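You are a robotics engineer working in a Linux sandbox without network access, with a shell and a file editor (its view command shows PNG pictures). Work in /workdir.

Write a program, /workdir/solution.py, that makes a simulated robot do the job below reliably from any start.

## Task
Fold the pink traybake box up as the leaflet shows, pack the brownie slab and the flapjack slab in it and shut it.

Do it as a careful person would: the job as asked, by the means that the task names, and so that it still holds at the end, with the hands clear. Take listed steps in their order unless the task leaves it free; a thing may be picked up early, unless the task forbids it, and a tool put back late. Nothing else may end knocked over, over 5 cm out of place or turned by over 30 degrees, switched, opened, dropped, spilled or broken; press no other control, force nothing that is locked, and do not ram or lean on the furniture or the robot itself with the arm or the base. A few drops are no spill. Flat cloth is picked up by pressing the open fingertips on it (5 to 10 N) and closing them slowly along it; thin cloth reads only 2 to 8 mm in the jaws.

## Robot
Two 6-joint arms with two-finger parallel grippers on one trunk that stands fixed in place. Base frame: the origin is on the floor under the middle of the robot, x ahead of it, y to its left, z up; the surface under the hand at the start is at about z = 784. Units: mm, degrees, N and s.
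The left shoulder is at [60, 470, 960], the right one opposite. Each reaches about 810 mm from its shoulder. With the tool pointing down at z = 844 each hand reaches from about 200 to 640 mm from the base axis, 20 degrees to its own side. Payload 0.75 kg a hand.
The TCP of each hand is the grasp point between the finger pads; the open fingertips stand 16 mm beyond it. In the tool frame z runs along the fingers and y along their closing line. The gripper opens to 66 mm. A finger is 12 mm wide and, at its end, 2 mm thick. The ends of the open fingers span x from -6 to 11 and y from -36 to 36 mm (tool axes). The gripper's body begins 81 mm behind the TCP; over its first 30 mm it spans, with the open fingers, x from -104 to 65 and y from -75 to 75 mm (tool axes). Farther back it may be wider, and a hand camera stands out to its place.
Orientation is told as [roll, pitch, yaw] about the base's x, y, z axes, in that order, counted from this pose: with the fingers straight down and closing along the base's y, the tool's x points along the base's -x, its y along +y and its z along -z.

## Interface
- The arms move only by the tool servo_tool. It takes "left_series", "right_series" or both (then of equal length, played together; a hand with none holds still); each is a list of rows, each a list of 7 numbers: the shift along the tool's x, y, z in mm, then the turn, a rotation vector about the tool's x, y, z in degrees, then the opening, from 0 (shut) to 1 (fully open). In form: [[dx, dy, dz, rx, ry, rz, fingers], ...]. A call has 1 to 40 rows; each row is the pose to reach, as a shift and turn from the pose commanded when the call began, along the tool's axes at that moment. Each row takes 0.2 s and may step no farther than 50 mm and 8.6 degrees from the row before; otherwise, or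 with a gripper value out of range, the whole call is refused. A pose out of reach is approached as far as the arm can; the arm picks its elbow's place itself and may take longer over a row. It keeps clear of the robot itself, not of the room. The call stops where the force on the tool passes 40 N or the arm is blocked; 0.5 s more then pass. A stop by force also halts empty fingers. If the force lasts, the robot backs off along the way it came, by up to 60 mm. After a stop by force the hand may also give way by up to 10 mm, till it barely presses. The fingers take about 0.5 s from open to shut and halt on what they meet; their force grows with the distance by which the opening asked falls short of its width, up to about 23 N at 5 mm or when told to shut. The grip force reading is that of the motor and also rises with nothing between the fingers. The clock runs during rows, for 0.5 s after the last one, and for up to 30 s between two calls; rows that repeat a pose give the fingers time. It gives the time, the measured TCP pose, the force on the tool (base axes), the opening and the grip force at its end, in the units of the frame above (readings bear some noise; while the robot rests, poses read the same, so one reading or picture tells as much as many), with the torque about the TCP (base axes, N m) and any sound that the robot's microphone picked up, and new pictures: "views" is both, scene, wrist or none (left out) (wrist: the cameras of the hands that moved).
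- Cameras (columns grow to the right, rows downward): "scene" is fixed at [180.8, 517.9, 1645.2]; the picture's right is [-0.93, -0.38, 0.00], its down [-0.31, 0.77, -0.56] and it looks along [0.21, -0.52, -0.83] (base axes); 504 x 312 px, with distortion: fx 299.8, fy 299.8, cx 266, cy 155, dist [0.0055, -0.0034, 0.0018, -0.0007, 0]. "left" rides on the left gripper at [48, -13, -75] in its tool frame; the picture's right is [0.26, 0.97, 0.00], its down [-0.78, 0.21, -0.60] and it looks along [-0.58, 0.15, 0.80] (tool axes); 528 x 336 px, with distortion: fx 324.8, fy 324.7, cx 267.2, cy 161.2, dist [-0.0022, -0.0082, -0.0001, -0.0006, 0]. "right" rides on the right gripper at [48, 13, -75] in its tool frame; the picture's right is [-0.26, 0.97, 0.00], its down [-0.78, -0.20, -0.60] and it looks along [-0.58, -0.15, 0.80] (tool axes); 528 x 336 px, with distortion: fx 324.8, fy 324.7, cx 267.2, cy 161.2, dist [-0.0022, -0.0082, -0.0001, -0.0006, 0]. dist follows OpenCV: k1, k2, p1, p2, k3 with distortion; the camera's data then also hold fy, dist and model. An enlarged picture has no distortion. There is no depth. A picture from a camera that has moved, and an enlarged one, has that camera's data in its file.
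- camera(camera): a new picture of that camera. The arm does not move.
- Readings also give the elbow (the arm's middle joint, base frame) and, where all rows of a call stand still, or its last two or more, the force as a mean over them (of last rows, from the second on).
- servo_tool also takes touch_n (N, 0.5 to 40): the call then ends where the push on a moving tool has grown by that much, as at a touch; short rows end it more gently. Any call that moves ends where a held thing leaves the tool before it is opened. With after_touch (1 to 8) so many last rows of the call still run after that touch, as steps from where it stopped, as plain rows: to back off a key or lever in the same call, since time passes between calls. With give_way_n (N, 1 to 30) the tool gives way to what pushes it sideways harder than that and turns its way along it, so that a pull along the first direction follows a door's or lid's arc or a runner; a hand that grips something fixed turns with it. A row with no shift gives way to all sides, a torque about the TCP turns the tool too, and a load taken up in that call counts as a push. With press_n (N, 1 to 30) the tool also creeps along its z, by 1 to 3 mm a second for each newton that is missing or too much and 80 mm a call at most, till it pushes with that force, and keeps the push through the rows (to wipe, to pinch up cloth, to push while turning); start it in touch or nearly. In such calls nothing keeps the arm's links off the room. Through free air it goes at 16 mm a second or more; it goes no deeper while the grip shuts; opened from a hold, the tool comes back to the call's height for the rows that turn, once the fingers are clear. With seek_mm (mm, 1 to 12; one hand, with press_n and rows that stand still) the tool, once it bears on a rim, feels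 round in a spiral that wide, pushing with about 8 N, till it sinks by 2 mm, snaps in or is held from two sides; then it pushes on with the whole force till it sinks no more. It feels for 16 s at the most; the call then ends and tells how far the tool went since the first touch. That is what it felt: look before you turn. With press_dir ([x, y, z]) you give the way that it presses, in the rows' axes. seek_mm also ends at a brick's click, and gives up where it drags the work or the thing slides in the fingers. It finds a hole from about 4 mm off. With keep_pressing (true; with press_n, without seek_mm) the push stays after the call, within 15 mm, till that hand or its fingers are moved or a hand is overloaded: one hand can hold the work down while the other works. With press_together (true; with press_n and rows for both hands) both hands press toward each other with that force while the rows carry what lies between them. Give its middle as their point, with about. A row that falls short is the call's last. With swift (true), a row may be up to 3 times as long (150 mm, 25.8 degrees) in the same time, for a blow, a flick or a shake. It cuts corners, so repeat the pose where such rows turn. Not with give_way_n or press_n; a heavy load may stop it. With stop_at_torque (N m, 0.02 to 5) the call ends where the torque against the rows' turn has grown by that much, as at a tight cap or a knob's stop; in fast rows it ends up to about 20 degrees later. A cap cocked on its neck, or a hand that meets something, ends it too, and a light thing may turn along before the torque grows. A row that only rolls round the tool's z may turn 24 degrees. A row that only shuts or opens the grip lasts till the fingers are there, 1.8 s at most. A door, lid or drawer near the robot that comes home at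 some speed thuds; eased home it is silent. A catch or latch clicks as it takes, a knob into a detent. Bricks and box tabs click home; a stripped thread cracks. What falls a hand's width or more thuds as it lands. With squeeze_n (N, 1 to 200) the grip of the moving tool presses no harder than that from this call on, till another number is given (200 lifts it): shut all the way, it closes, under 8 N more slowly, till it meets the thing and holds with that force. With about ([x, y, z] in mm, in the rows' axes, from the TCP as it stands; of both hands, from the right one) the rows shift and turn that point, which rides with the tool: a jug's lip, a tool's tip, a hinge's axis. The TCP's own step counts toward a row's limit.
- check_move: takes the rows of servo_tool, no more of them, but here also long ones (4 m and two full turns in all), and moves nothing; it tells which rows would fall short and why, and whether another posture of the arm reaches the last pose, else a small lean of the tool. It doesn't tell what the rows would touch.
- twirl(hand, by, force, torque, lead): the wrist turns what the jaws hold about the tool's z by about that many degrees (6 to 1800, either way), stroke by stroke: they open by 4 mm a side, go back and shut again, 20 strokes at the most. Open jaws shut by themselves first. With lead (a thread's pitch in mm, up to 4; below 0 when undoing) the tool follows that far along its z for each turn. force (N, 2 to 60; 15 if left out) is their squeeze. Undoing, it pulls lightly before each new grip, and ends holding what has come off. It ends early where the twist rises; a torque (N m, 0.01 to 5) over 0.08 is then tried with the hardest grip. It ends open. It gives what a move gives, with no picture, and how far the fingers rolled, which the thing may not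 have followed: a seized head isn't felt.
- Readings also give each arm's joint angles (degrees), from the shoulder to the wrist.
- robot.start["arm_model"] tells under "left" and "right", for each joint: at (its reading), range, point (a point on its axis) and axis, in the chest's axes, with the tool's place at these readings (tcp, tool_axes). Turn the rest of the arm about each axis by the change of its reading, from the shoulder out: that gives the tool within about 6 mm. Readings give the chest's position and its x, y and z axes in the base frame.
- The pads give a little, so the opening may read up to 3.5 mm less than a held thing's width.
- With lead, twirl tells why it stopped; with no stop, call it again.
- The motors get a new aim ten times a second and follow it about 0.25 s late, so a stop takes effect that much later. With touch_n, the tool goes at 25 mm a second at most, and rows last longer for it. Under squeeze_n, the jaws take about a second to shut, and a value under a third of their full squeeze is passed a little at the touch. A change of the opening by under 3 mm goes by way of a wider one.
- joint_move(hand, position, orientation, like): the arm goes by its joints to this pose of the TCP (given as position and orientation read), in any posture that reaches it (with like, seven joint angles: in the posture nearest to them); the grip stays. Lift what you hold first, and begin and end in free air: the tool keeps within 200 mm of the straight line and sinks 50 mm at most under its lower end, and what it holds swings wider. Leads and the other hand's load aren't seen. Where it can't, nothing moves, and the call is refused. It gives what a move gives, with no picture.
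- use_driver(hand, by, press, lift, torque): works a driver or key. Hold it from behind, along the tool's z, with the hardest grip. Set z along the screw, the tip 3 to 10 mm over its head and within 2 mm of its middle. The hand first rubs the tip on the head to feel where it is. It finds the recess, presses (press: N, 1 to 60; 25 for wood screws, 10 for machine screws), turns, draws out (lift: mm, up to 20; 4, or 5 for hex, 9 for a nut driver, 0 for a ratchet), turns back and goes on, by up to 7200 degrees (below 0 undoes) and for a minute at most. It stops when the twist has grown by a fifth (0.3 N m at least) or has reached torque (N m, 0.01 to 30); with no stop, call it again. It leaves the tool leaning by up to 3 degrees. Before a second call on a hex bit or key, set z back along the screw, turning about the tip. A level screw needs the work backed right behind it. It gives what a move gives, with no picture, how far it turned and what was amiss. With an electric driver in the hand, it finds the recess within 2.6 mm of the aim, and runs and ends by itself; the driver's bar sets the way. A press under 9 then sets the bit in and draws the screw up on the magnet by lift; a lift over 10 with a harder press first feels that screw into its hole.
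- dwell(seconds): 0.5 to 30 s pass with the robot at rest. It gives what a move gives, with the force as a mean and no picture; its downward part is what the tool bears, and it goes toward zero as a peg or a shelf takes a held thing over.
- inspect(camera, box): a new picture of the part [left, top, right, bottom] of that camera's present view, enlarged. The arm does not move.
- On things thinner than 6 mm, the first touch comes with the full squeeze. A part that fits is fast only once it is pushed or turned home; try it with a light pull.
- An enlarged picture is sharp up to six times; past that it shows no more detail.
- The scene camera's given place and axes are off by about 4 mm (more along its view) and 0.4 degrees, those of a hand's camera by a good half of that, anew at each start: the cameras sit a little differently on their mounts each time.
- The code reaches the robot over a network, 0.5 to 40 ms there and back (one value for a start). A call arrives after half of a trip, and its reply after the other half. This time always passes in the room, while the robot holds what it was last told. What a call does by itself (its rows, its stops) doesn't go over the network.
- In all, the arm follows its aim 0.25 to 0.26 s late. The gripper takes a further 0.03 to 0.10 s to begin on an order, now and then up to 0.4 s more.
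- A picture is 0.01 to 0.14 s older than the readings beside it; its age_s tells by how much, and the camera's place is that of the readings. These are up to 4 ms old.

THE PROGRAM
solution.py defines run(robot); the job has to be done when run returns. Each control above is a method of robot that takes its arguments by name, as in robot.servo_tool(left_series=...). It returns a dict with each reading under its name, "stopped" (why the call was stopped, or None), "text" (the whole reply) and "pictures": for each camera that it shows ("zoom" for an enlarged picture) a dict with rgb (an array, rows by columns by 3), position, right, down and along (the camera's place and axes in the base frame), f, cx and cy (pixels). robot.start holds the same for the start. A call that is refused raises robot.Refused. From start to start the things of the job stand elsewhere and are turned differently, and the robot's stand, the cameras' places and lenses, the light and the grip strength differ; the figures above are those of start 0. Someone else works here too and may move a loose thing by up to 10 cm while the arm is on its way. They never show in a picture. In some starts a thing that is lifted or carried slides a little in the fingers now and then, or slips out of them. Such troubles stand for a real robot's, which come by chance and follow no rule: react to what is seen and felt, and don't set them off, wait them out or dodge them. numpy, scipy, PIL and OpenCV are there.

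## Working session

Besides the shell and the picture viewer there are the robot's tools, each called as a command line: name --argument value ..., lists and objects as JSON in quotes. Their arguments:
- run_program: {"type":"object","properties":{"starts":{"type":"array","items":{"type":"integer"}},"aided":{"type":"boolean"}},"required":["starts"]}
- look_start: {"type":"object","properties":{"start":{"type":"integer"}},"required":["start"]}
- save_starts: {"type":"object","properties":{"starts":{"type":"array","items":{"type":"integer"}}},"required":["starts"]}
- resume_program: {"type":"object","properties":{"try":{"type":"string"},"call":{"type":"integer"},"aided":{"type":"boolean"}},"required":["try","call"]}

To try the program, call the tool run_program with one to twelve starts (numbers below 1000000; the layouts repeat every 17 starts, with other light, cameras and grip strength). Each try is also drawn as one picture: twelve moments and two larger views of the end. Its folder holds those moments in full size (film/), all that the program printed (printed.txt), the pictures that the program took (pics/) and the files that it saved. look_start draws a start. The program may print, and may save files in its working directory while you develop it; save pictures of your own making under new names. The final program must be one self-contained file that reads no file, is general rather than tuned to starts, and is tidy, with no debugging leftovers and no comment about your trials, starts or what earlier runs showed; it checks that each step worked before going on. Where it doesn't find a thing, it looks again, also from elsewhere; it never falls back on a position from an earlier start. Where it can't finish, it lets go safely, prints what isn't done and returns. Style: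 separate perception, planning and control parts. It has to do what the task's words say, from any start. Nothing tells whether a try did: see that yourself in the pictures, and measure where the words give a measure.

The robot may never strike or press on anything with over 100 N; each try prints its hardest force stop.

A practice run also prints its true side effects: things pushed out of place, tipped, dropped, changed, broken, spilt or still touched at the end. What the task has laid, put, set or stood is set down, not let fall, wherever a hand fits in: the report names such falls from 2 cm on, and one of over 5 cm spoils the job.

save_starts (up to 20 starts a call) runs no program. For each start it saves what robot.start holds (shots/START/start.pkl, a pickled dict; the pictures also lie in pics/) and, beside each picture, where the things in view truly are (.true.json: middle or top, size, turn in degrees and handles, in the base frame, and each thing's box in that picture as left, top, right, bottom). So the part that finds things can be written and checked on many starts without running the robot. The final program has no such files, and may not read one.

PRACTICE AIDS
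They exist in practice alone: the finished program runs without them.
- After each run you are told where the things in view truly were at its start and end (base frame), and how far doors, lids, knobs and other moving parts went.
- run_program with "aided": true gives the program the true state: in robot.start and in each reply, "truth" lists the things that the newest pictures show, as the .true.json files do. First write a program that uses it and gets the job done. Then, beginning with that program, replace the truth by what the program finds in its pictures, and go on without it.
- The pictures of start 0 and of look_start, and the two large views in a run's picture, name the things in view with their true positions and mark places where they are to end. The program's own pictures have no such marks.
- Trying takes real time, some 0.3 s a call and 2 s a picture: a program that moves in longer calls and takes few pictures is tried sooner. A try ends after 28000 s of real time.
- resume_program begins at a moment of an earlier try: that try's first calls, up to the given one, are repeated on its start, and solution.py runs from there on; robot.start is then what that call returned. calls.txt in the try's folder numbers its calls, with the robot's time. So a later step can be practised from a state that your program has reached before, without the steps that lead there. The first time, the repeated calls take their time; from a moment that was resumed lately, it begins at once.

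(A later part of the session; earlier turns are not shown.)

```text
truly, at the start (base frame, mm): pink traybake box middle [421.0, 159.0, 785.0], turned -17.0 degrees; brownie slab middle [416.0, -131.0, 793.0], turned 153.0 degrees; pink traybake box inside top [421.0, 161.0, 787.0], turned -17.0 degrees; flapjack slab middle [616.0, -102.0, 793.0], turned -138.0 degrees; pink traybake box left side middle [315.0, 192.0, 785.0], turned to -0.0 degrees (shut 90.0, open 0.0); pink traybake box left back ear middle [345.0, 290.0, 785.0], turned to 0.0 degrees (shut 90.0, open 0.0); pink traybake box left front ear middle [285.0, 93.0, 785.0], turned to -0.0 degrees (shut 90.0, open 0.0); pink traybake box back wall middle [452.0, 261.0, 785.0], turned to -0.0 degrees (shut 90.0, open 0.0); pink traybake box front wall middle [390.0, 58.0, 785.0], turned to -0.0 degrees (shut 90.0, open 0.0); pink traybake box wall top middle [380.0, 26.0, 785.0], turned to -0.0 degrees (shut 90.0, open 0.0); pink traybake box left lid wing middle [387.0, 390.0, 785.0], turned to 0.0 degrees (shut 90.0, open 0.0); pink traybake box inner wall middle [371.0, -5.0, 785.0], turned to -0.0 degrees (shut 90.0, open 0.0); pink traybake box right side middle [527.0, 127.0, 785.0], turned to -0.0 degrees (shut 90.0, open 0.0); pink traybake box lid middle [481.0, 358.0, 785.0], turned to 0.0 degrees (shut 90.0, open 0.0); pink traybake box right back ear middle [557.0, 225.0, 785.0], turned to 0.0 degrees (shut 90.0, open 0.0); pink traybake box right front ear middle [497.0, 29.0, 785.0], turned to -0.0 degrees (shut 90.0, open 0.0)
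truly, at the end (base frame, mm): pink traybake box wall top middle [406.0, -107.0, 844.0], turned to 92.5 degrees (shut 90.0, open 0.0); pink traybake box front wall middle [406.0, -111.0, 815.0], turned to 89.5 degrees (shut 90.0, open 0.0); pink traybake box inner wall middle [406.0, -103.0, 815.0], turned to 86.8 degrees (shut 90.0, open 0.0); pink traybake box lid flap middle [406.0, -99.0, 813.0], turned to 85.3 degrees (shut 90.0, open 0.0); bundled apron middle [418.0, 802.0, 844.0], turned -82.0 degrees; bundled apron middle [420.0, 815.0, 806.0], turned -90.0 degrees; pink traybake box back wall middle [407.0, 44.0, 815.0], turned to 88.0 degrees (shut 90.0, open 0.0); pink traybake box lid middle [407.0, -27.0, 841.0], turned to 94.5 degrees (shut 90.0, open 0.0); pink traybake box left side middle [325.0, -33.0, 815.0], turned to 89.7 degrees (shut 90.0, open 0.0)
truly, parts that move: pink traybake box left side turns from 90 (shut) to 0 (open) degrees: -0 at the start, -0 to 147.3 on the way, 89.7 at the end; pink traybake box left back ear turns from 90 (shut) to 0 (open) degrees: 0 at the start, -28.9 to 145.8 on the way, 89.5 at the end; pink traybake box left front ear turns from 90 (shut) to 0 (open) degrees: -0 at the start, -29 to 145.1 on the way, 89.6 at the end; pink traybake box back wall turns from 90 (shut) to 0 (open) degrees: -0 at the start, -0.4 to 90.4 on the way, 88 at the end; pink traybake box front wall turns from 90 (shut) to 0 (open) degrees: -0 at the start, -0.4 to 90.4 on the way, 89.5 at the end; pink traybake box wall top turns from 90 (shut) to 0 (open) degrees: -0 at the start, -0 to 96.7 on the way, 92.5 at the end; pink traybake box left lid wing turns from 90 (shut) to 0 (open) degrees: 0 at the start, 0 to 157.4 on the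 way, 93.8 at the end; pink traybake box inner wall turns from 90 (shut) to 0 (open) degrees: -0 at the start, -0 to 105.5 on the way, 86.8 at the end
The box is folded, packed and shut.

start 146: the program ran to its end; ended at 1141 s after 573 calls; force stops 0; side effects: none; picture: runs/073_start146/film.png
truly, at the start (base frame, mm): pink traybake box middle [381.0, -2.0, 785.0], turned 2.0 degrees; brownie slab middle [262.0, -198.0, 793.0], turned 76.0 degrees; pink traybake box inside top [381.0, -1.0, 787.0], turned 2.0 degrees; flapjack slab middle [554.0, -205.0, 793.0], turned -17.0 degrees; pink traybake box back wall middle [377.0, 104.0, 785.0], turned to -0.0 degrees (shut 90.0, open 0.0); pink traybake box left back ear middle [266.0, 96.0, 785.0], turned to 0.0 degrees (shut 90.0, open 0.0); pink traybake box left side middle [270.0, -7.0, 785.0], turned to 0.0 degrees (shut 90.0, open 0.0); pink traybake box lid middle [373.0, 205.0, 785.0], turned to 0.0 degrees (shut 90.0, open 0.0); pink traybake box right back ear middle [488.0, 104.0, 785.0], turned to 0.0 degrees (shut 90.0, open 0.0); pink traybake box right side middle [492.0, 2.0, 785.0], turned to -0.0 degrees (shut 90.0, open 0.0); pink traybake box inner wall middle [388.0, -174.0, 785.0], turned to 0.0 degrees (shut 90.0, open 0.0); pink traybake box left lid wing middle [274.0, 204.0, 785.0], turned to 0.0 degrees (shut 90.0, open 0.0); pink traybake box front wall middle [385.0, -109.0, 785.0], turned to 0.0 degrees (shut 90.0, open 0.0); pink traybake box wall top middle [386.0, -141.0, 785.0], turned to -0.0 degrees (shut 90.0, open 0.0); pink traybake box left front ear middle [274.0, -109.0, 785.0], turned to -0.0 degrees (shut 90.0, open 0.0); pink traybake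 box right lid wing middle [472.0, 212.0, 785.0], turned to 0.0 degrees (shut 90.0, open 0.0)
truly, at the end (base frame, mm): pink traybake box middle [399.0, -28.0, 785.0], turned 1.0 degrees; bundled apron middle [368.0, 702.0, 844.0], turned -82.0 degrees; bundled apron middle [370.0, 715.0, 806.0], turned -90.0 degrees; pink traybake box wall top middle [400.0, -101.0, 844.0], turned to 91.6 degrees (shut 90.0, open 0.0); pink traybake box left front ear middle [347.0, -102.0, 815.0], turned to 89.6 degrees (shut 90.0, open 0.0); pink traybake box front wall middle [400.0, -105.0, 815.0], turned to 89.5 degrees (shut 90.0, open 0.0); pink traybake box inner wall middle [400.0, -98.0, 815.0], turned to 87.7 degrees (shut 90.0, open 0.0); pink traybake box lid flap middle [400.0, -93.0, 813.0], turned to 85.4 degrees (shut 90.0, open 0.0); pink traybake box back wall middle [398.0, 50.0, 815.0], turned to 88.0 degrees (shut 90.0, open 0.0); pink traybake box lid middle [399.0, -21.0, 841.0], turned to 94.5 degrees (shut 90.0, open 0.0); pink traybake box left side middle [317.0, -29.0, 815.0], turned to 89.7 degrees (shut 90.0, open 0.0)
truly, parts that move: pink traybake box back wall turns from 90 (shut) to 0 (open) degrees: -0 at the start, -0.7 to 90.4 on the way, 88 at the end; pink traybake box left back ear turns from 90 (shut) to 0 (open) degrees: 0 at the start, -32.9 to 145.5 on the way, 89.5 at the end; pink traybake box left side turns from 90 (shut) to 0 (open) degrees: 0 at the start, 0 to 148.1 on the way, 89.7 at the end; pink traybake box lid turns from 90 (shut) to 0 (open) degrees: 0 at the start, -2.6 to 94.5 on the way, 94.5 at the end; pink traybake box right back ear turns from 90 (shut) to 0 (open) degrees: 0 at the start, -27.9 to 145.8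 on the way, 89.5 at the end; pink traybake box right side turns from 90 (shut) to 0 (open) degrees: -0 at the start, -0 to 146.8 on the way, 89.7 at the end; pink traybake box inner wall turns from 90 (shut) to 0 (open) degrees: 0 at the start, 0 to 109 on the way, 87.7 at the end; pink traybake box left lid wing turns from 90 (shut) to 0 (open) degrees: 0 at the start, 0 to 160.4 on the way, 95.5 at the end
The box is folded, packed and shut.

start 147: the program ran to its end; ended at 1119 s after 569 calls; force stops 0; side effects: none; picture: runs/073_start147/film.png
truly, at the start (base frame, mm): pink traybake box middle [455.0, 19.0, 785.0], turned -4.0 degrees; brownie slab middle [311.0, -239.0, 793.0], turned 87.0 degrees; pink traybake box inside top [455.0, 21.0, 787.0], turned -4.0 degrees; flapjack slab middle [487.0, -266.0, 793.0], turned -16.0 degrees; pink traybake box left back ear middle [352.0, 130.0, 785.0], turned to 0.0 degrees (shut 90.0, open 0.0); pink traybake box left side middle [344.0, 28.0, 785.0], turned to -0.0 degrees (shut 90.0, open 0.0); pink traybake box back wall middle [463.0, 125.0, 785.0], turned to -0.0 degrees (shut 90.0, open 0.0); pink traybake box left lid wing middle [372.0, 237.0, 785.0], turned to 0.0 degrees (shut 90.0, open 0.0); pink traybake box lid middle [471.0, 226.0, 785.0], turned to 0.0 degrees (shut 90.0, open 0.0); pink traybake box left front ear middle [336.0, -75.0, 785.0], turned to -0.0 degrees (shut 90.0, open 0.0); pink traybake box front wall middle [447.0, -87.0, 785.0], turned to -0.0 degrees (shut 90.0, open 0.0); pink traybake box right back ear middle [574.0, 113.0, 785.0], turned to 0.0 degrees (shut 90.0, open 0.0); pink traybake box right side middle [566.0, 10.0, 785.0],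 turned to -0.0 degrees (shut 90.0, open 0.0); pink traybake box wall top middle [444.0, -120.0, 785.0], turned to -0.0 degrees (shut 90.0, open 0.0); pink traybake box lid flap middle [479.0, 321.0, 785.0], turned to 0.0 degrees (shut 90.0, open 0.0); pink traybake box right lid wing middle [571.0, 221.0, 785.0], turned to 0.0 degrees (shut 90.0, open 0.0)
truly, at the end (base frame, mm): pink traybake box middle [407.0, -38.0, 785.0], turned 0.0 degrees; bundled apron middle [368.0, 652.0, 844.0], turned -82.0 degrees; pink traybake box wall top middle [407.0, -111.0, 844.0], turned to 91.6 degrees (shut 90.0, open 0.0); pink traybake box front wall middle [407.0, -115.0, 815.0], turned to 89.5 degrees (shut 90.0, open 0.0); pink traybake box inner wall middle [407.0, -108.0, 815.0], turned to 87.7 degrees (shut 90.0, open 0.0); pink traybake box lid flap middle [407.0, -103.0, 813.0], turned to 85.3 degrees (shut 90.0, open 0.0); pink traybake box lid middle [407.0, -31.0, 841.0], turned to 94.5 degrees (shut 90.0, open 0.0); pink traybake box back wall middle [407.0, 40.0, 815.0], turned to 88.0 degrees (shut 90.0, open 0.0); pink traybake box left side middle [325.0, -38.0, 815.0], turned to 89.7 degrees (shut 90.0, open 0.0); pink traybake box left back ear middle [354.0, 35.0, 815.0], turned to 89.5 degrees (shut 90.0, open 0.0); pink traybake box left lid wing middle [332.0, -34.0, 818.0], turned to 95.3 degrees (shut 90.0, open 0.0)
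truly, parts that move: pink traybake box left back ear turns from 90 (shut) to 0 (open) degrees: 0 at the start, -39.8 to 146.5 on the way, 89.5 at the end; pink traybake box left side turns from 90 (shut) to 0 (open) degrees: -0 at the start, -0 to 149.7 on the way, 89.7 at the end; pink traybake box back wall turns from 90 (shut) to 0 (open) degrees: -0 at the start, -0.2 to 90.4 on the way, 88 at the end; pink traybake box left lid wing turns from 90 (shut) to 0 (open) degrees: 0 at the start, 0 to 160.4 on the way, 95.3 at the end; pink traybake box lid turns from 90 (shut) to 0 (open) degrees: 0 at the start, -2.6 to 94.5 on the way, 94.5 at the end; pink traybake box left front ear turns from 90 (shut) to 0 (open) degrees: -0 at the start, -39.9 to 145.5 on the way, 89.6 at the end; pink traybake box front wall turns from 90 (shut) to 0 (open) degrees: -0 at the start, -0.2 to 90.4 on the way, 89.5 at the end; pink traybake box right back ear turns from 90 (shut) to 0 (open) degrees: 0 at the start, -28 to 145.3 on the way, 89.5 at the end
The box is folded, packed and shut.

start 148: the program ran to its end; ended at 1126 s after 573 calls; force stops 0; side effects: none; picture: runs/073_start148/film.png
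truly, at the start (base frame, mm): pink traybake box middle [472.0, 204.0, 785.0], turned 31.0 degrees; brownie slab middle [359.0, -60.0, 793.0], turned 11.0 degrees; pink traybake box inside top [471.0, 206.0, 787.0], turned 31.0 degrees; flapjack slab middle [492.0, -80.0, 793.0], turned 17.0 degrees; pink traybake box left back ear middle [324.0, 234.0, 785.0], turned to 0.0 degrees (shut 90.0, open 0.0); pink traybake box back wall middle [417.0, 295.0, 785.0], turned to -0.0 degrees (shut 90.0, open 0.0); pink traybake box left lid wing middle [278.0, 333.0, 785.0], turned to 0.0 degrees (shut 90.0, open 0.0); pink traybake box lid middle [365.0, 382.0, 785.0], turned to 0.0 degrees (shut 90.0, open 0.0); pink traybake box left side middle [377.0, 147.0, 785.0], turned to -0.0 degrees (shut 90.0, open 0.0); pink traybake box lid flap middle [314.0, 464.0, 785.0], turned to 0.0 degrees (shut 90.0, open 0.0); pink traybake box right lid wing middle [448.0, 436.0, 785.0], turned to 0.0 degrees (shut 90.0, open 0.0); pink traybake box right back ear middle [514.0, 350.0, 785.0], turned to 0.0 degrees (shut 90.0, open 0.0); pink traybake box left front ear middle [431.0, 59.0, 785.0], turned to -0.0 degrees (shut 90.0, open 0.0); pink traybake box right side middle [567.0, 262.0, 785.0], turned to -0.0 degrees (shut 90.0, open 0.0); pink traybake box front wall middle [528.0, 114.0, 785.0], turned to -0.0 degrees (shut 90.0, open 0.0); pink traybake box wall top middle [545.0, 86.0, 785.0], turned to -0.0 degrees (shut 90.0, open 0.0)
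truly, at the end (base frame, mm): pink traybake box middle [404.0, -30.0, 785.0], turned 0.0 degrees; pink traybake box wall top middle [404.0, -103.0, 844.0], turned to 90.2 degrees (shut 90.0, open 0.0); pink traybake box front wall middle [404.0, -107.0, 815.0], turned to 89.5 degrees (shut 90.0, open 0.0); pink traybake box inner wall middle [404.0, -100.0, 815.0], turned to 89.1 degrees (shut 90.0, open 0.0); pink traybake box lid flap middle [404.0, -95.0, 817.0], turned to 86.8 degrees (shut 90.0, open 0.0); pink traybake box left back ear middle [352.0, 44.0, 815.0], turned to 89.5 degrees (shut 90.0, open 0.0); pink traybake box back wall middle [404.0, 48.0, 815.0], turned to 87.9 degrees (shut 90.0, open 0.0); pink traybake box lid middle [404.0, -23.0, 843.0], turned to 93.1 degrees (shut 90.0, open 0.0)
truly, parts that move: pink traybake box left back ear turns from 90 (shut) to 0 (open) degrees: 0 at the start, -27.9 to 147 on the way, 89.5 at the end; pink traybake box back wall turns from 90 (shut) to 0 (open) degrees: -0 at the start, -0.5 to 90.4 on the way, 87.9 at the end; pink traybake box left lid wing turns from 90 (shut) to 0 (open) degrees: 0 at the start, 0 to 156.9 on the way, 93.2 at the end; pink traybake box lid turns from 90 (shut) to 0 (open) degrees: 0 at the start, -2.6 to 93.1 on the way, 93.1 at the end; pink traybake box left side turns from 90 (shut) to 0 (open) degrees: -0 at the start, -0 to 146.4 on the way, 89.4 at the end; pink traybake box lid flap turns from 90 (shut) to 0 (open) degrees: 0 at the start, 0 to 112.7 on the way, 86.8 at the end; pink traybake box right lid wing turns from 90 (shut) to 0 (open) degrees: 0 at the start, 0 to 159.6 on the way, 94 at the end; pink traybake box right back ear turns from 90 (shut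) to 0 (open) degrees: 0 at the start, -27.9 to 144.2 on the way, 89.5 at the end
The box is folded, packed and shut.

start 149: the program ran to its end; ended at 1234 s after 632 calls; force stops 0; side effects: none; picture: runs/073_start149/film.png
truly, at the start (base frame, mm): pink traybake box middle [423.0, 193.0, 785.0], turned -2.0 degrees; brownie slab middle [308.0, -47.0, 793.0], turned 98.0 degrees; pink traybake box inside top [423.0, 195.0, 787.0], turned -2.0 degrees; flapjack slab middle [595.0, -38.0, 793.0], turned -132.0 degrees; pink traybake box left back ear middle [315.0, 299.0, 785.0], turned to 0.0 degrees (shut 90.0, open 0.0); pink traybake box left side middle [312.0, 196.0, 785.0], turned to -0.0 degrees (shut 90.0, open 0.0); pink traybake box back wall middle [426.0, 299.0, 785.0], turned to -0.0 degrees (shut 90.0, open 0.0); pink traybake box left lid wing middle [330.0, 407.0, 785.0], turned to 0.0 degrees (shut 90.0, open 0.0); pink traybake box left front ear middle [309.0, 94.0, 785.0], turned to -0.0 degrees (shut 90.0, open 0.0); pink traybake box lid middle [429.0, 400.0, 785.0], turned to 0.0 degrees (shut 90.0, open 0.0); pink traybake box front wall middle [420.0, 87.0, 785.0], turned to -0.0 degrees (shut 90.0, open 0.0); pink traybake box right back ear middle [537.0, 293.0, 785.0], turned to 0.0 degrees (shut 90.0, open 0.0); pink traybake box right side middle [534.0, 190.0, 785.0], turned to -0.0 degrees (shut 90.0, open 0.0); pink traybake box wall top middle [419.0, 54.0, 785.0], turned to -0.0 degrees (shut 90.0, open 0.0); pink traybake box right lid wing middle [529.0, 401.0, 785.0], turned to 0.0 degrees (shut 90.0, open 0.0); pink traybake box inner wall middle [418.0, 22.0, 785.0], turned to -0.0 degrees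 (shut 90.0, open 0.0)
truly, at the end (base frame, mm): pink traybake box middle [408.0, -30.0, 785.0], turned -1.0 degrees; pink traybake box wall top middle [407.0, -104.0, 844.0], turned to 92.3 degrees (shut 90.0, open 0.0); pink traybake box front wall middle [407.0, -107.0, 815.0], turned to 89.5 degrees (shut 90.0, open 0.0); pink traybake box inner wall middle [407.0, -100.0, 815.0], turned to 87.0 degrees (shut 90.0, open 0.0); pink traybake box lid flap middle [407.0, -96.0, 813.0], turned to 85.2 degrees (shut 90.0, open 0.0); pink traybake box back wall middle [408.0, 47.0, 815.0], turned to 88.0 degrees (shut 90.0, open 0.0)
truly, parts that move: pink traybake box left back ear turns from 90 (shut) to 0 (open) degrees: 0 at the start, -29.9 to 145.4 on the way, 89.5 at the end; pink traybake box left side turns from 90 (shut) to 0 (open) degrees: -0 at the start, -0 to 147.5 on the way, 89.7 at the end; pink traybake box back wall turns from 90 (shut) to 0 (open) degrees: -0 at the start, -0.3 to 90.4 on the way, 88 at the end; pink traybake box left lid wing turns from 90 (shut) to 0 (open) degrees: 0 at the start, 0 to 160.7 on the way, 95.5 at the end; pink traybake box left front ear turns from 90 (shut) to 0 (open) degrees: -0 at the start, -30 to 145.6 on the way, 89.6 at the end; pink traybake box lid turns from 90 (shut) to 0 (open) degrees: 0 at the start, -2.6 to 94.6 on the way, 94.6 at the end; pink traybake box front wall turns from 90 (shut) to 0 (open) degrees: -0 at the start, -0.3 to 90.4 on the way, 89.5 at the end; pink traybake box right back ear turns from 90 (shut) to 0 (open) degrees: 0 at the start, -28.3 to 145.6 on the way, 89.5 at the end
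Trouble while trying to pack the flapjack: the flapjack isn't where it was
The box is folded, packed and shut.

start 150: the program ran to its end; ended at 1136 s after 568 calls; force stops 0; side effects: none; picture: runs/073_start150/film.png
truly, at the start (base frame, mm): pink traybake box middle [383.0, 103.0, 785.0], turned -12.0 degrees; brownie slab middle [419.0, -192.0, 793.0], turned 17.0 degrees; pink traybake box inside top [383.0, 104.0, 787.0], turned -12.0 degrees; flapjack slab middle [585.0, -175.0, 793.0], turned 48.0 degrees; pink traybake box front wall middle [360.0, -1.0, 785.0], turned to -0.0 degrees (shut 90.0, open 0.0); pink traybake box left side middle [274.0, 126.0, 785.0], turned to -0.0 degrees (shut 90.0, open 0.0); pink traybake box left front ear middle [252.0, 26.0, 785.0], turned to -0.0 degrees (shut 90.0, open 0.0); pink traybake box wall top middle [353.0, -33.0, 785.0], turned to -0.0 degrees (shut 90.0, open 0.0); pink traybake box inner wall middle [346.0, -65.0, 785.0], turned to -0.0 degrees (shut 90.0, open 0.0); pink traybake box back wall middle [405.0, 206.0, 785.0], turned to -0.0 degrees (shut 90.0, open 0.0); pink traybake box right side middle [491.0, 79.0, 785.0], turned to -0.0 degrees (shut 90.0, open 0.0); pink traybake box right front ear middle [469.0, -21.0, 785.0], turned to -0.0 degrees (shut 90.0, open 0.0); pink traybake box left back ear middle [296.0, 227.0, 785.0], turned to 0.0 degrees (shut 90.0, open 0.0); pink traybake box right back ear middle [513.0, 179.0, 785.0], turned to 0.0 degrees (shut 90.0, open 0.0); pink traybake box lid middle [427.0, 305.0, 785.0], turned to 0.0 degrees (shut 90.0, open 0.0); pink traybake box left lid wing middle [331.0, 330.0, 785.0], turned to 0.0 degrees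 (shut 90.0, open 0.0)
truly, at the end (base frame, mm): pink traybake box middle [403.0, -35.0, 785.0], turned -1.0 degrees; bundled apron middle [418.0, 752.0, 844.0], turned -82.0 degrees; pink traybake box wall top middle [402.0, -108.0, 844.0], turned to 90.6 degrees (shut 90.0, open 0.0); pink traybake box front wall middle [402.0, -111.0, 815.0], turned to 89.5 degrees (shut 90.0, open 0.0); pink traybake box inner wall middle [402.0, -104.0, 815.0], turned to 88.7 degrees (shut 90.0, open 0.0); pink traybake box lid flap middle [402.0, -100.0, 815.0], turned to 86.3 degrees (shut 90.0, open 0.0); pink traybake box left back ear middle [352.0, 40.0, 815.0], turned to 89.5 degrees (shut 90.0, open 0.0); pink traybake box back wall middle [405.0, 43.0, 815.0], turned to 88.0 degrees (shut 90.0, open 0.0); pink traybake box lid middle [404.0, -28.0, 842.0], turned to 93.6 degrees (shut 90.0, open 0.0)
truly, parts that move: pink traybake box front wall turns from 90 (shut) to 0 (open) degrees: -0 at the start, -0.2 to 90.4 on the way, 89.5 at the end; pink traybake box left side turns from 90 (shut) to 0 (open) degrees: -0 at the start, -0 to 147.3 on the way, 89.5 at the end; pink traybake box left front ear turns from 90 (shut) to 0 (open) degrees: -0 at the start, -29.4 to 145.9 on the way, 89.6 at the end; pink traybake box wall top turns from 90 (shut) to 0 (open) degrees: -0 at the start, -0 to 96.9 on the way, 90.6 at the end; pink traybake box inner wall turns from 90 (shut) to 0 (open) degrees: -0 at the start, -0 to 103.8 on the way, 88.7 at the end; pink traybake box back wall turns from 90 (shut) to 0 (open) degrees: -0 at the start, -0.5 to 90.4 on the way, 88 at the end; pink traybake box right side turns from 90 (shut) to 0 (open) degrees: -0 at the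 start, -0 to 147.2 on the way, 89.5 at the end; pink traybake box right front ear turns from 90 (shut) to 0 (open) degrees: -0 at the start, -28.8 to 149.1 on the way, 89.6 at the end
The box is folded, packed and shut.

start 151: the program ran to its end; ended at 1103 s after 549 calls; force stops 0; side effects: none; picture: runs/073_start151/film.png
truly, at the start (base frame, mm): pink traybake box middle [439.0, 98.0, 785.0], turned -8.0 degrees; brownie slab middle [360.0, -165.0, 793.0], turned 13.0 degrees; pink traybake box inside top [439.0, 100.0, 787.0], turned -8.0 degrees; flapjack slab middle [609.0, -148.0, 793.0], turned -152.0 degrees; pink traybake box left side middle [329.0, 113.0, 785.0], turned to -0.0 degrees (shut 90.0, open 0.0); pink traybake box left front ear middle [315.0, 11.0, 785.0], turned to -0.0 degrees (shut 90.0, open 0.0); pink traybake box left back ear middle [343.0, 215.0, 785.0], turned to 0.0 degrees (shut 90.0, open 0.0); pink traybake box front wall middle [424.0, -7.0, 785.0], turned to -0.0 degrees (shut 90.0, open 0.0); pink traybake box back wall middle [453.0, 203.0, 785.0], turned to -0.0 degrees (shut 90.0, open 0.0); pink traybake box wall top middle [420.0, -40.0, 785.0], turned to -0.0 degrees (shut 90.0, open 0.0); pink traybake box inner wall middle [415.0, -72.0, 785.0], turned to -0.0 degrees (shut 90.0, open 0.0); pink traybake box right side middle [549.0, 83.0, 785.0], turned to -0.0 degrees (shut 90.0, open 0.0); pink traybake box left lid wing middle [369.0, 320.0, 785.0], turned to 0.0 degrees (shut 90.0, open 0.0); pink traybake box right front ear middle [535.0, -19.0, 785.0], turned to -0.0 degrees (shut 90.0, open 0.0); pink traybake box lid middle [467.0, 303.0, 785.0], turned to 0.0 degrees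 (shut 90.0, open 0.0); pink traybake box right back ear middle [563.0, 185.0, 785.0], turned to 0.0 degrees (shut 90.0, open 0.0)
truly, at the end (base frame, mm): pink traybake box middle [402.0, -35.0, 785.0], turned -1.0 degrees; bundled apron middle [418.0, 752.0, 844.0], turned -82.0 degrees; pink traybake box wall top middle [401.0, -108.0, 844.0], turned to 92.3 degrees (shut 90.0, open 0.0); pink traybake box front wall middle [401.0, -112.0, 815.0], turned to 89.5 degrees (shut 90.0, open 0.0); pink traybake box inner wall middle [401.0, -104.0, 815.0], turned to 87.0 degrees (shut 90.0, open 0.0); pink traybake box lid flap middle [401.0, -100.0, 813.0], turned to 85.3 degrees (shut 90.0, open 0.0); bundled apron middle [420.0, 765.0, 806.0], turned -90.0 degrees; pink traybake box left back ear middle [351.0, 40.0, 815.0], turned to 89.5 degrees (shut 90.0, open 0.0); pink traybake box back wall middle [403.0, 43.0, 815.0], turned to 88.0 degrees (shut 90.0, open 0.0)
truly, parts that move: pink traybake box left side turns from 90 (shut) to 0 (open) degrees: -0 at the start, -0 to 147.3 on the way, 89.7 at the end; pink traybake box left front ear turns from 90 (shut) to 0 (open) degrees: -0 at the start, -29.1 to 145.3 on the way, 89.6 at the end; pink traybake box left back ear turns from 90 (shut) to 0 (open) degrees: 0 at the start, -29.1 to 146.2 on the way, 89.5 at the end; pink traybake box front wall turns from 90 (shut) to 0 (open) degrees: -0 at the start, -0.2 to 90.4 on the way, 89.5 at the end; pink traybake box back wall turns from 90 (shut) to 0 (open) degrees: -0 at the start, -0.3 to 90.4 on the way, 88 at the end; pink traybake box wall top turns from 90 (shut) to 0 (open) degrees: -0 at the start, -0 to 97 on the way, 92.3 at the end; pink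 traybake box inner wall turns from 90 (shut) to 0 (open) degrees: -0 at the start, -0 to 109.2 on the way, 87 at the end; pink traybake box right side turns from 90 (shut) to 0 (open) degrees: -0 at the start, -0 to 147.1 on the way, 89.7 at the end
The box is folded, packed and shut.

start 152: the program ran to its end; ended at 1191 s after 623 calls; force stops 0; side effects: none; picture: runs/073_start152/film.png
truly, at the start (base frame, mm): pink traybake box middle [464.0, 130.0, 785.0], turned 36.0 degrees; brownie slab middle [349.0, -106.0, 793.0], turned -64.0 degrees; pink traybake box inside top [463.0, 131.0, 787.0], turned 36.0 degrees; flapjack slab middle [648.0, -100.0, 793.0], turned 64.0 degrees; pink traybake box left back ear middle [314.0, 147.0, 785.0], turned to 0.0 degrees (shut 90.0, open 0.0); pink traybake box left lid wing middle [260.0, 242.0, 785.0], turned to 0.0 degrees (shut 90.0, open 0.0); pink traybake box back wall middle [401.0, 216.0, 785.0], turned to -0.0 degrees (shut 90.0, open 0.0); pink traybake box left side middle [374.0, 64.0, 785.0], turned to -0.0 degrees (shut 90.0, open 0.0); pink traybake box lid middle [342.0, 297.0, 785.0], turned to -0.0 degrees (shut 90.0, open 0.0); pink traybake box left front ear middle [435.0, -18.0, 785.0], turned to -0.0 degrees (shut 90.0, open 0.0); pink traybake box right back ear middle [493.0, 278.0, 785.0], turned to 0.0 degrees (shut 90.0, open 0.0); pink traybake box lid flap middle [285.0, 375.0, 785.0], turned to 0.0 degrees (shut 90.0, open 0.0); pink traybake box right lid wing middle [420.0, 359.0, 785.0], turned to 0.0 degrees (shut 90.0, open 0.0); pink traybake box front wall middle [526.0, 44.0, 785.0], turned to -0.0 degrees (shut 90.0, open 0.0); pink traybake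 box right side middle [554.0, 195.0, 785.0], turned to -0.0 degrees (shut 90.0, open 0.0); pink traybake box wall top middle [546.0, 17.0, 785.0], turned to -0.0 degrees (shut 90.0, open 0.0)
truly, at the end (base frame, mm): pink traybake box middle [407.0, -27.0, 785.0], turned 0.0 degrees; pink traybake box wall top middle [406.0, -100.0, 844.0], turned to 91.7 degrees (shut 90.0, open 0.0); pink traybake box front wall middle [406.0, -103.0, 815.0], turned to 89.5 degrees (shut 90.0, open 0.0); pink traybake box inner wall middle [406.0, -96.0, 815.0], turned to 87.6 degrees (shut 90.0, open 0.0); pink traybake box lid flap middle [406.0, -92.0, 814.0], turned to 85.9 degrees (shut 90.0, open 0.0); bundled apron middle [468.0, 802.0, 844.0], turned -82.0 degrees; pink traybake box back wall middle [407.0, 51.0, 815.0], turned to 88.0 degrees (shut 90.0, open 0.0)
truly, parts that move: pink traybake box left back ear turns from 90 (shut) to 0 (open) degrees: 0 at the start, -27.9 to 145.6 on the way, 89.5 at the end; pink traybake box left lid wing turns from 90 (shut) to 0 (open) degrees: 0 at the start, 0 to 155.6 on the way, 92.4 at the end; pink traybake box back wall turns from 90 (shut) to 0 (open) degrees: -0 at the start, -0.4 to 90.4 on the way, 88 at the end; pink traybake box left side turns from 90 (shut) to 0 (open) degrees: -0 at the start, -0 to 146.9 on the way, 89.6 at the end; pink traybake box lid turns from 90 (shut) to 0 (open) degrees: -0 at the start, -2.6 to 93.9 on the way, 93.9 at the end; pink traybake box left front ear turns from 90 (shut) to 0 (open) degrees: -0 at the start, -27.9 to 145 on the way, 89.6 at the end; pink traybake box right back ear turns from 90 (shut) to 0 (open) degrees: 0 at the start, -27.2 to 144.9 on the way,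 89.5 at the end; pink traybake box lid flap turns from 90 (shut) to 0 (open) degrees: 0 at the start, 0 to 113.3 on the way, 85.9 at the end
Trouble while carrying the flapjack: stopped in row 5 (right hand): the held thing left the tool; the commanded pose is now the measured one
Trouble while trying to pack the flapjack: the flapjack isn't in the jaws
The box is folded, packed and shut.

start 153: the program ran to its end; ended at 1155 s after 584 calls; force stops 0; side effects: none; picture: runs/073_start153/film.png
truly, at the start (base frame, mm): pink traybake box middle [486.0, 55.0, 785.0], turned 19.0 degrees; brownie slab middle [382.0, -228.0, 793.0], turned 172.0 degrees; pink traybake box inside top [486.0, 57.0, 787.0], turned 19.0 degrees; flapjack slab middle [531.0, -239.0, 793.0], turned -131.0 degrees; pink traybake box left front ear middle [416.0, -79.0, 785.0], turned to -0.0 degrees (shut 90.0, open 0.0); pink traybake box inner wall middle [543.0, -107.0, 785.0], turned to -0.0 degrees (shut 90.0, open 0.0); pink traybake box left back ear middle [348.0, 115.0, 785.0], turned to 0.0 degrees (shut 90.0, open 0.0); pink traybake box wall top middle [532.0, -76.0, 785.0], turned to -0.0 degrees (shut 90.0, open 0.0); pink traybake box left lid wing middle [323.0, 221.0, 785.0], turned to 0.0 degrees (shut 90.0, open 0.0); pink traybake box left side middle [381.0, 18.0, 785.0], turned to -0.0 degrees (shut 90.0, open 0.0); pink traybake box front wall middle [522.0, -45.0, 785.0], turned to -0.0 degrees (shut 90.0, open 0.0); pink traybake box back wall middle [451.0, 155.0, 785.0], turned to -0.0 degrees (shut 90.0, open 0.0); pink traybake box lid middle [418.0, 251.0, 785.0], turned to 0.0 degrees (shut 90.0, open 0.0); pink traybake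 box right front ear middle [625.0, -5.0, 785.0], turned to -0.0 degrees (shut 90.0, open 0.0); pink traybake box lid flap middle [386.0, 341.0, 785.0], turned to 0.0 degrees (shut 90.0, open 0.0); pink traybake box right back ear middle [557.0, 189.0, 785.0], turned to 0.0 degrees (shut 90.0, open 0.0)
truly, at the end (base frame, mm): pink traybake box middle [410.0, -31.0, 785.0], turned 0.0 degrees; bundled apron middle [468.0, 702.0, 844.0], turned -82.0 degrees; pink traybake box wall top middle [411.0, -105.0, 844.0], turned to 92.0 degrees (shut 90.0, open 0.0); pink traybake box front wall middle [411.0, -108.0, 815.0], turned to 89.5 degrees (shut 90.0, open 0.0); pink traybake box inner wall middle [411.0, -101.0, 815.0], turned to 87.3 degrees (shut 90.0, open 0.0); pink traybake box lid flap middle [411.0, -97.0, 813.0], turned to 85.3 degrees (shut 90.0, open 0.0); pink traybake box left back ear middle [357.0, 42.0, 815.0], turned to 89.5 degrees (shut 90.0, open 0.0); pink traybake box back wall middle [409.0, 46.0, 815.0], turned to 88.0 degrees (shut 90.0, open 0.0); pink traybake box lid middle [410.0, -24.0, 841.0], turned to 94.5 degrees (shut 90.0, open 0.0); pink traybake box left side middle [328.0, -32.0, 815.0], turned to 89.7 degrees (shut 90.0, open 0.0)
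truly, parts that move: pink traybake box left front ear turns from 90 (shut) to 0 (open) degrees: -0 at the start, -28.4 to 144.8 on the way, 89.6 at the end; pink traybake box inner wall turns from 90 (shut) to 0 (open) degrees: -0 at the start, -0 to 109.2 on the way, 87.3 at the end; pink traybake box left back ear turns from 90 (shut) to 0 (open) degrees: 0 at the start, -28.4 to 148.3 on the way, 89.5 at the end; pink traybake box wall top turns from 90 (shut) to 0 (open) degrees: -0 at the start, -0 to 96.9 on the way, 92 at the end; pink traybake box left lid wing turns from 90 (shut) to 0 (open) degrees: 0 at the start, 0 to 157.7 on the way, 93.8 at the end; pink traybake box left side turns from 90 (shut) to 0 (open) degrees: -0 at the start, -0 to 147.1 on the way, 89.7 at the end; pink traybake box front wall turns from 90 (shut) to 0 (open) degrees: -0 at the start, -0.2 to 90.4 on the way, 89.5 at the end; pink traybake box back wall turns from 90 (shut) to 0 (open) degrees: -0 at the start, -0.8 to 90.4 on the way, 88 at the end
The box is folded, packed and shut.
```

View /workdir/runs/073_start142/film.png

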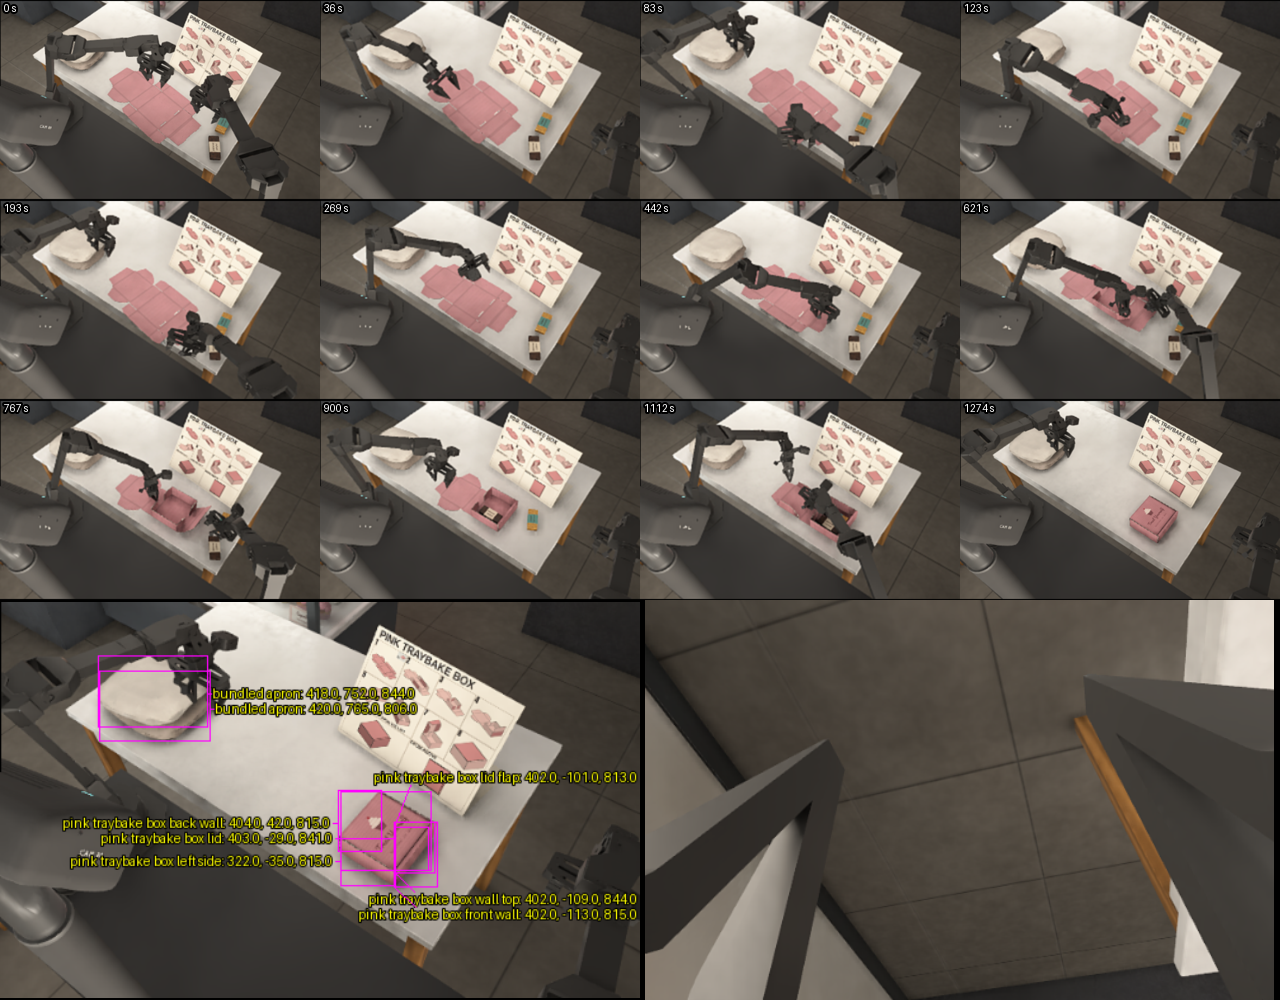

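```bash
cd /workdir; ls runs/073_start142 runs/073_start142/film; ls runs/073_start142/pics | wc -l; ls runs/073_start142/pics | tail -12
```

```text
runs/073_start142:
calls.txt
film
film.png
pics
printed.txt
solution.py

runs/073_start142/film:
00_0s.png
01_36s.png
02_83s.png
03_123s.png
04_193s.png
05_269s.png
06_442s.png
07_621s.png
08_767s.png
09_900s.png
10_1112s.png
11_1274s.png
362
688_left.json
688_left.png
700_zoom.json
700_zoom.png
701_left.json
701_left.png
702_right.json
702_right.png
717_zoom.json
717_zoom.png
718_left.json
718_left.png
```

```bash
cd /workdir && cat > t/fin.py <<'EOF'
import sys,glob,cv2,numpy as np
run=sys.argv[1]; kind=sys.argv[2]; back=int(sys.argv[3])
tiles=[]
for d in sorted(glob.glob(f'/workdir/runs/{run}_start*')):
    fs=sorted(glob.glob(d+f'/pics/*_{kind}.png'),key=lambda f:int(f.split('/')[-1].split('_')[0]))
    im=cv2.resize(cv2.imread(fs[-back]),(440,280))
    cv2.putText(im,d.split('start')[-1]+' '+fs[-back].split('/')[-1],(4,16),0,0.5,(0,255,255),1)
    tiles.append(im)
while len(tiles)%4: tiles.append(tiles[0]*0)
cv2.imwrite(sys.argv[4],np.vstack([np.hstack(tiles[i:i+4]) for i in range(0,len(tiles),4)]))
EOF
python3 t/fin.py 073 zoom 1 pics/f1.png; python3 t/fin.py 073 zoom 14 pics/f2.png; python3 t/fin.py 073 left 1 pics/f3.png
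```

```text
(no output)
```

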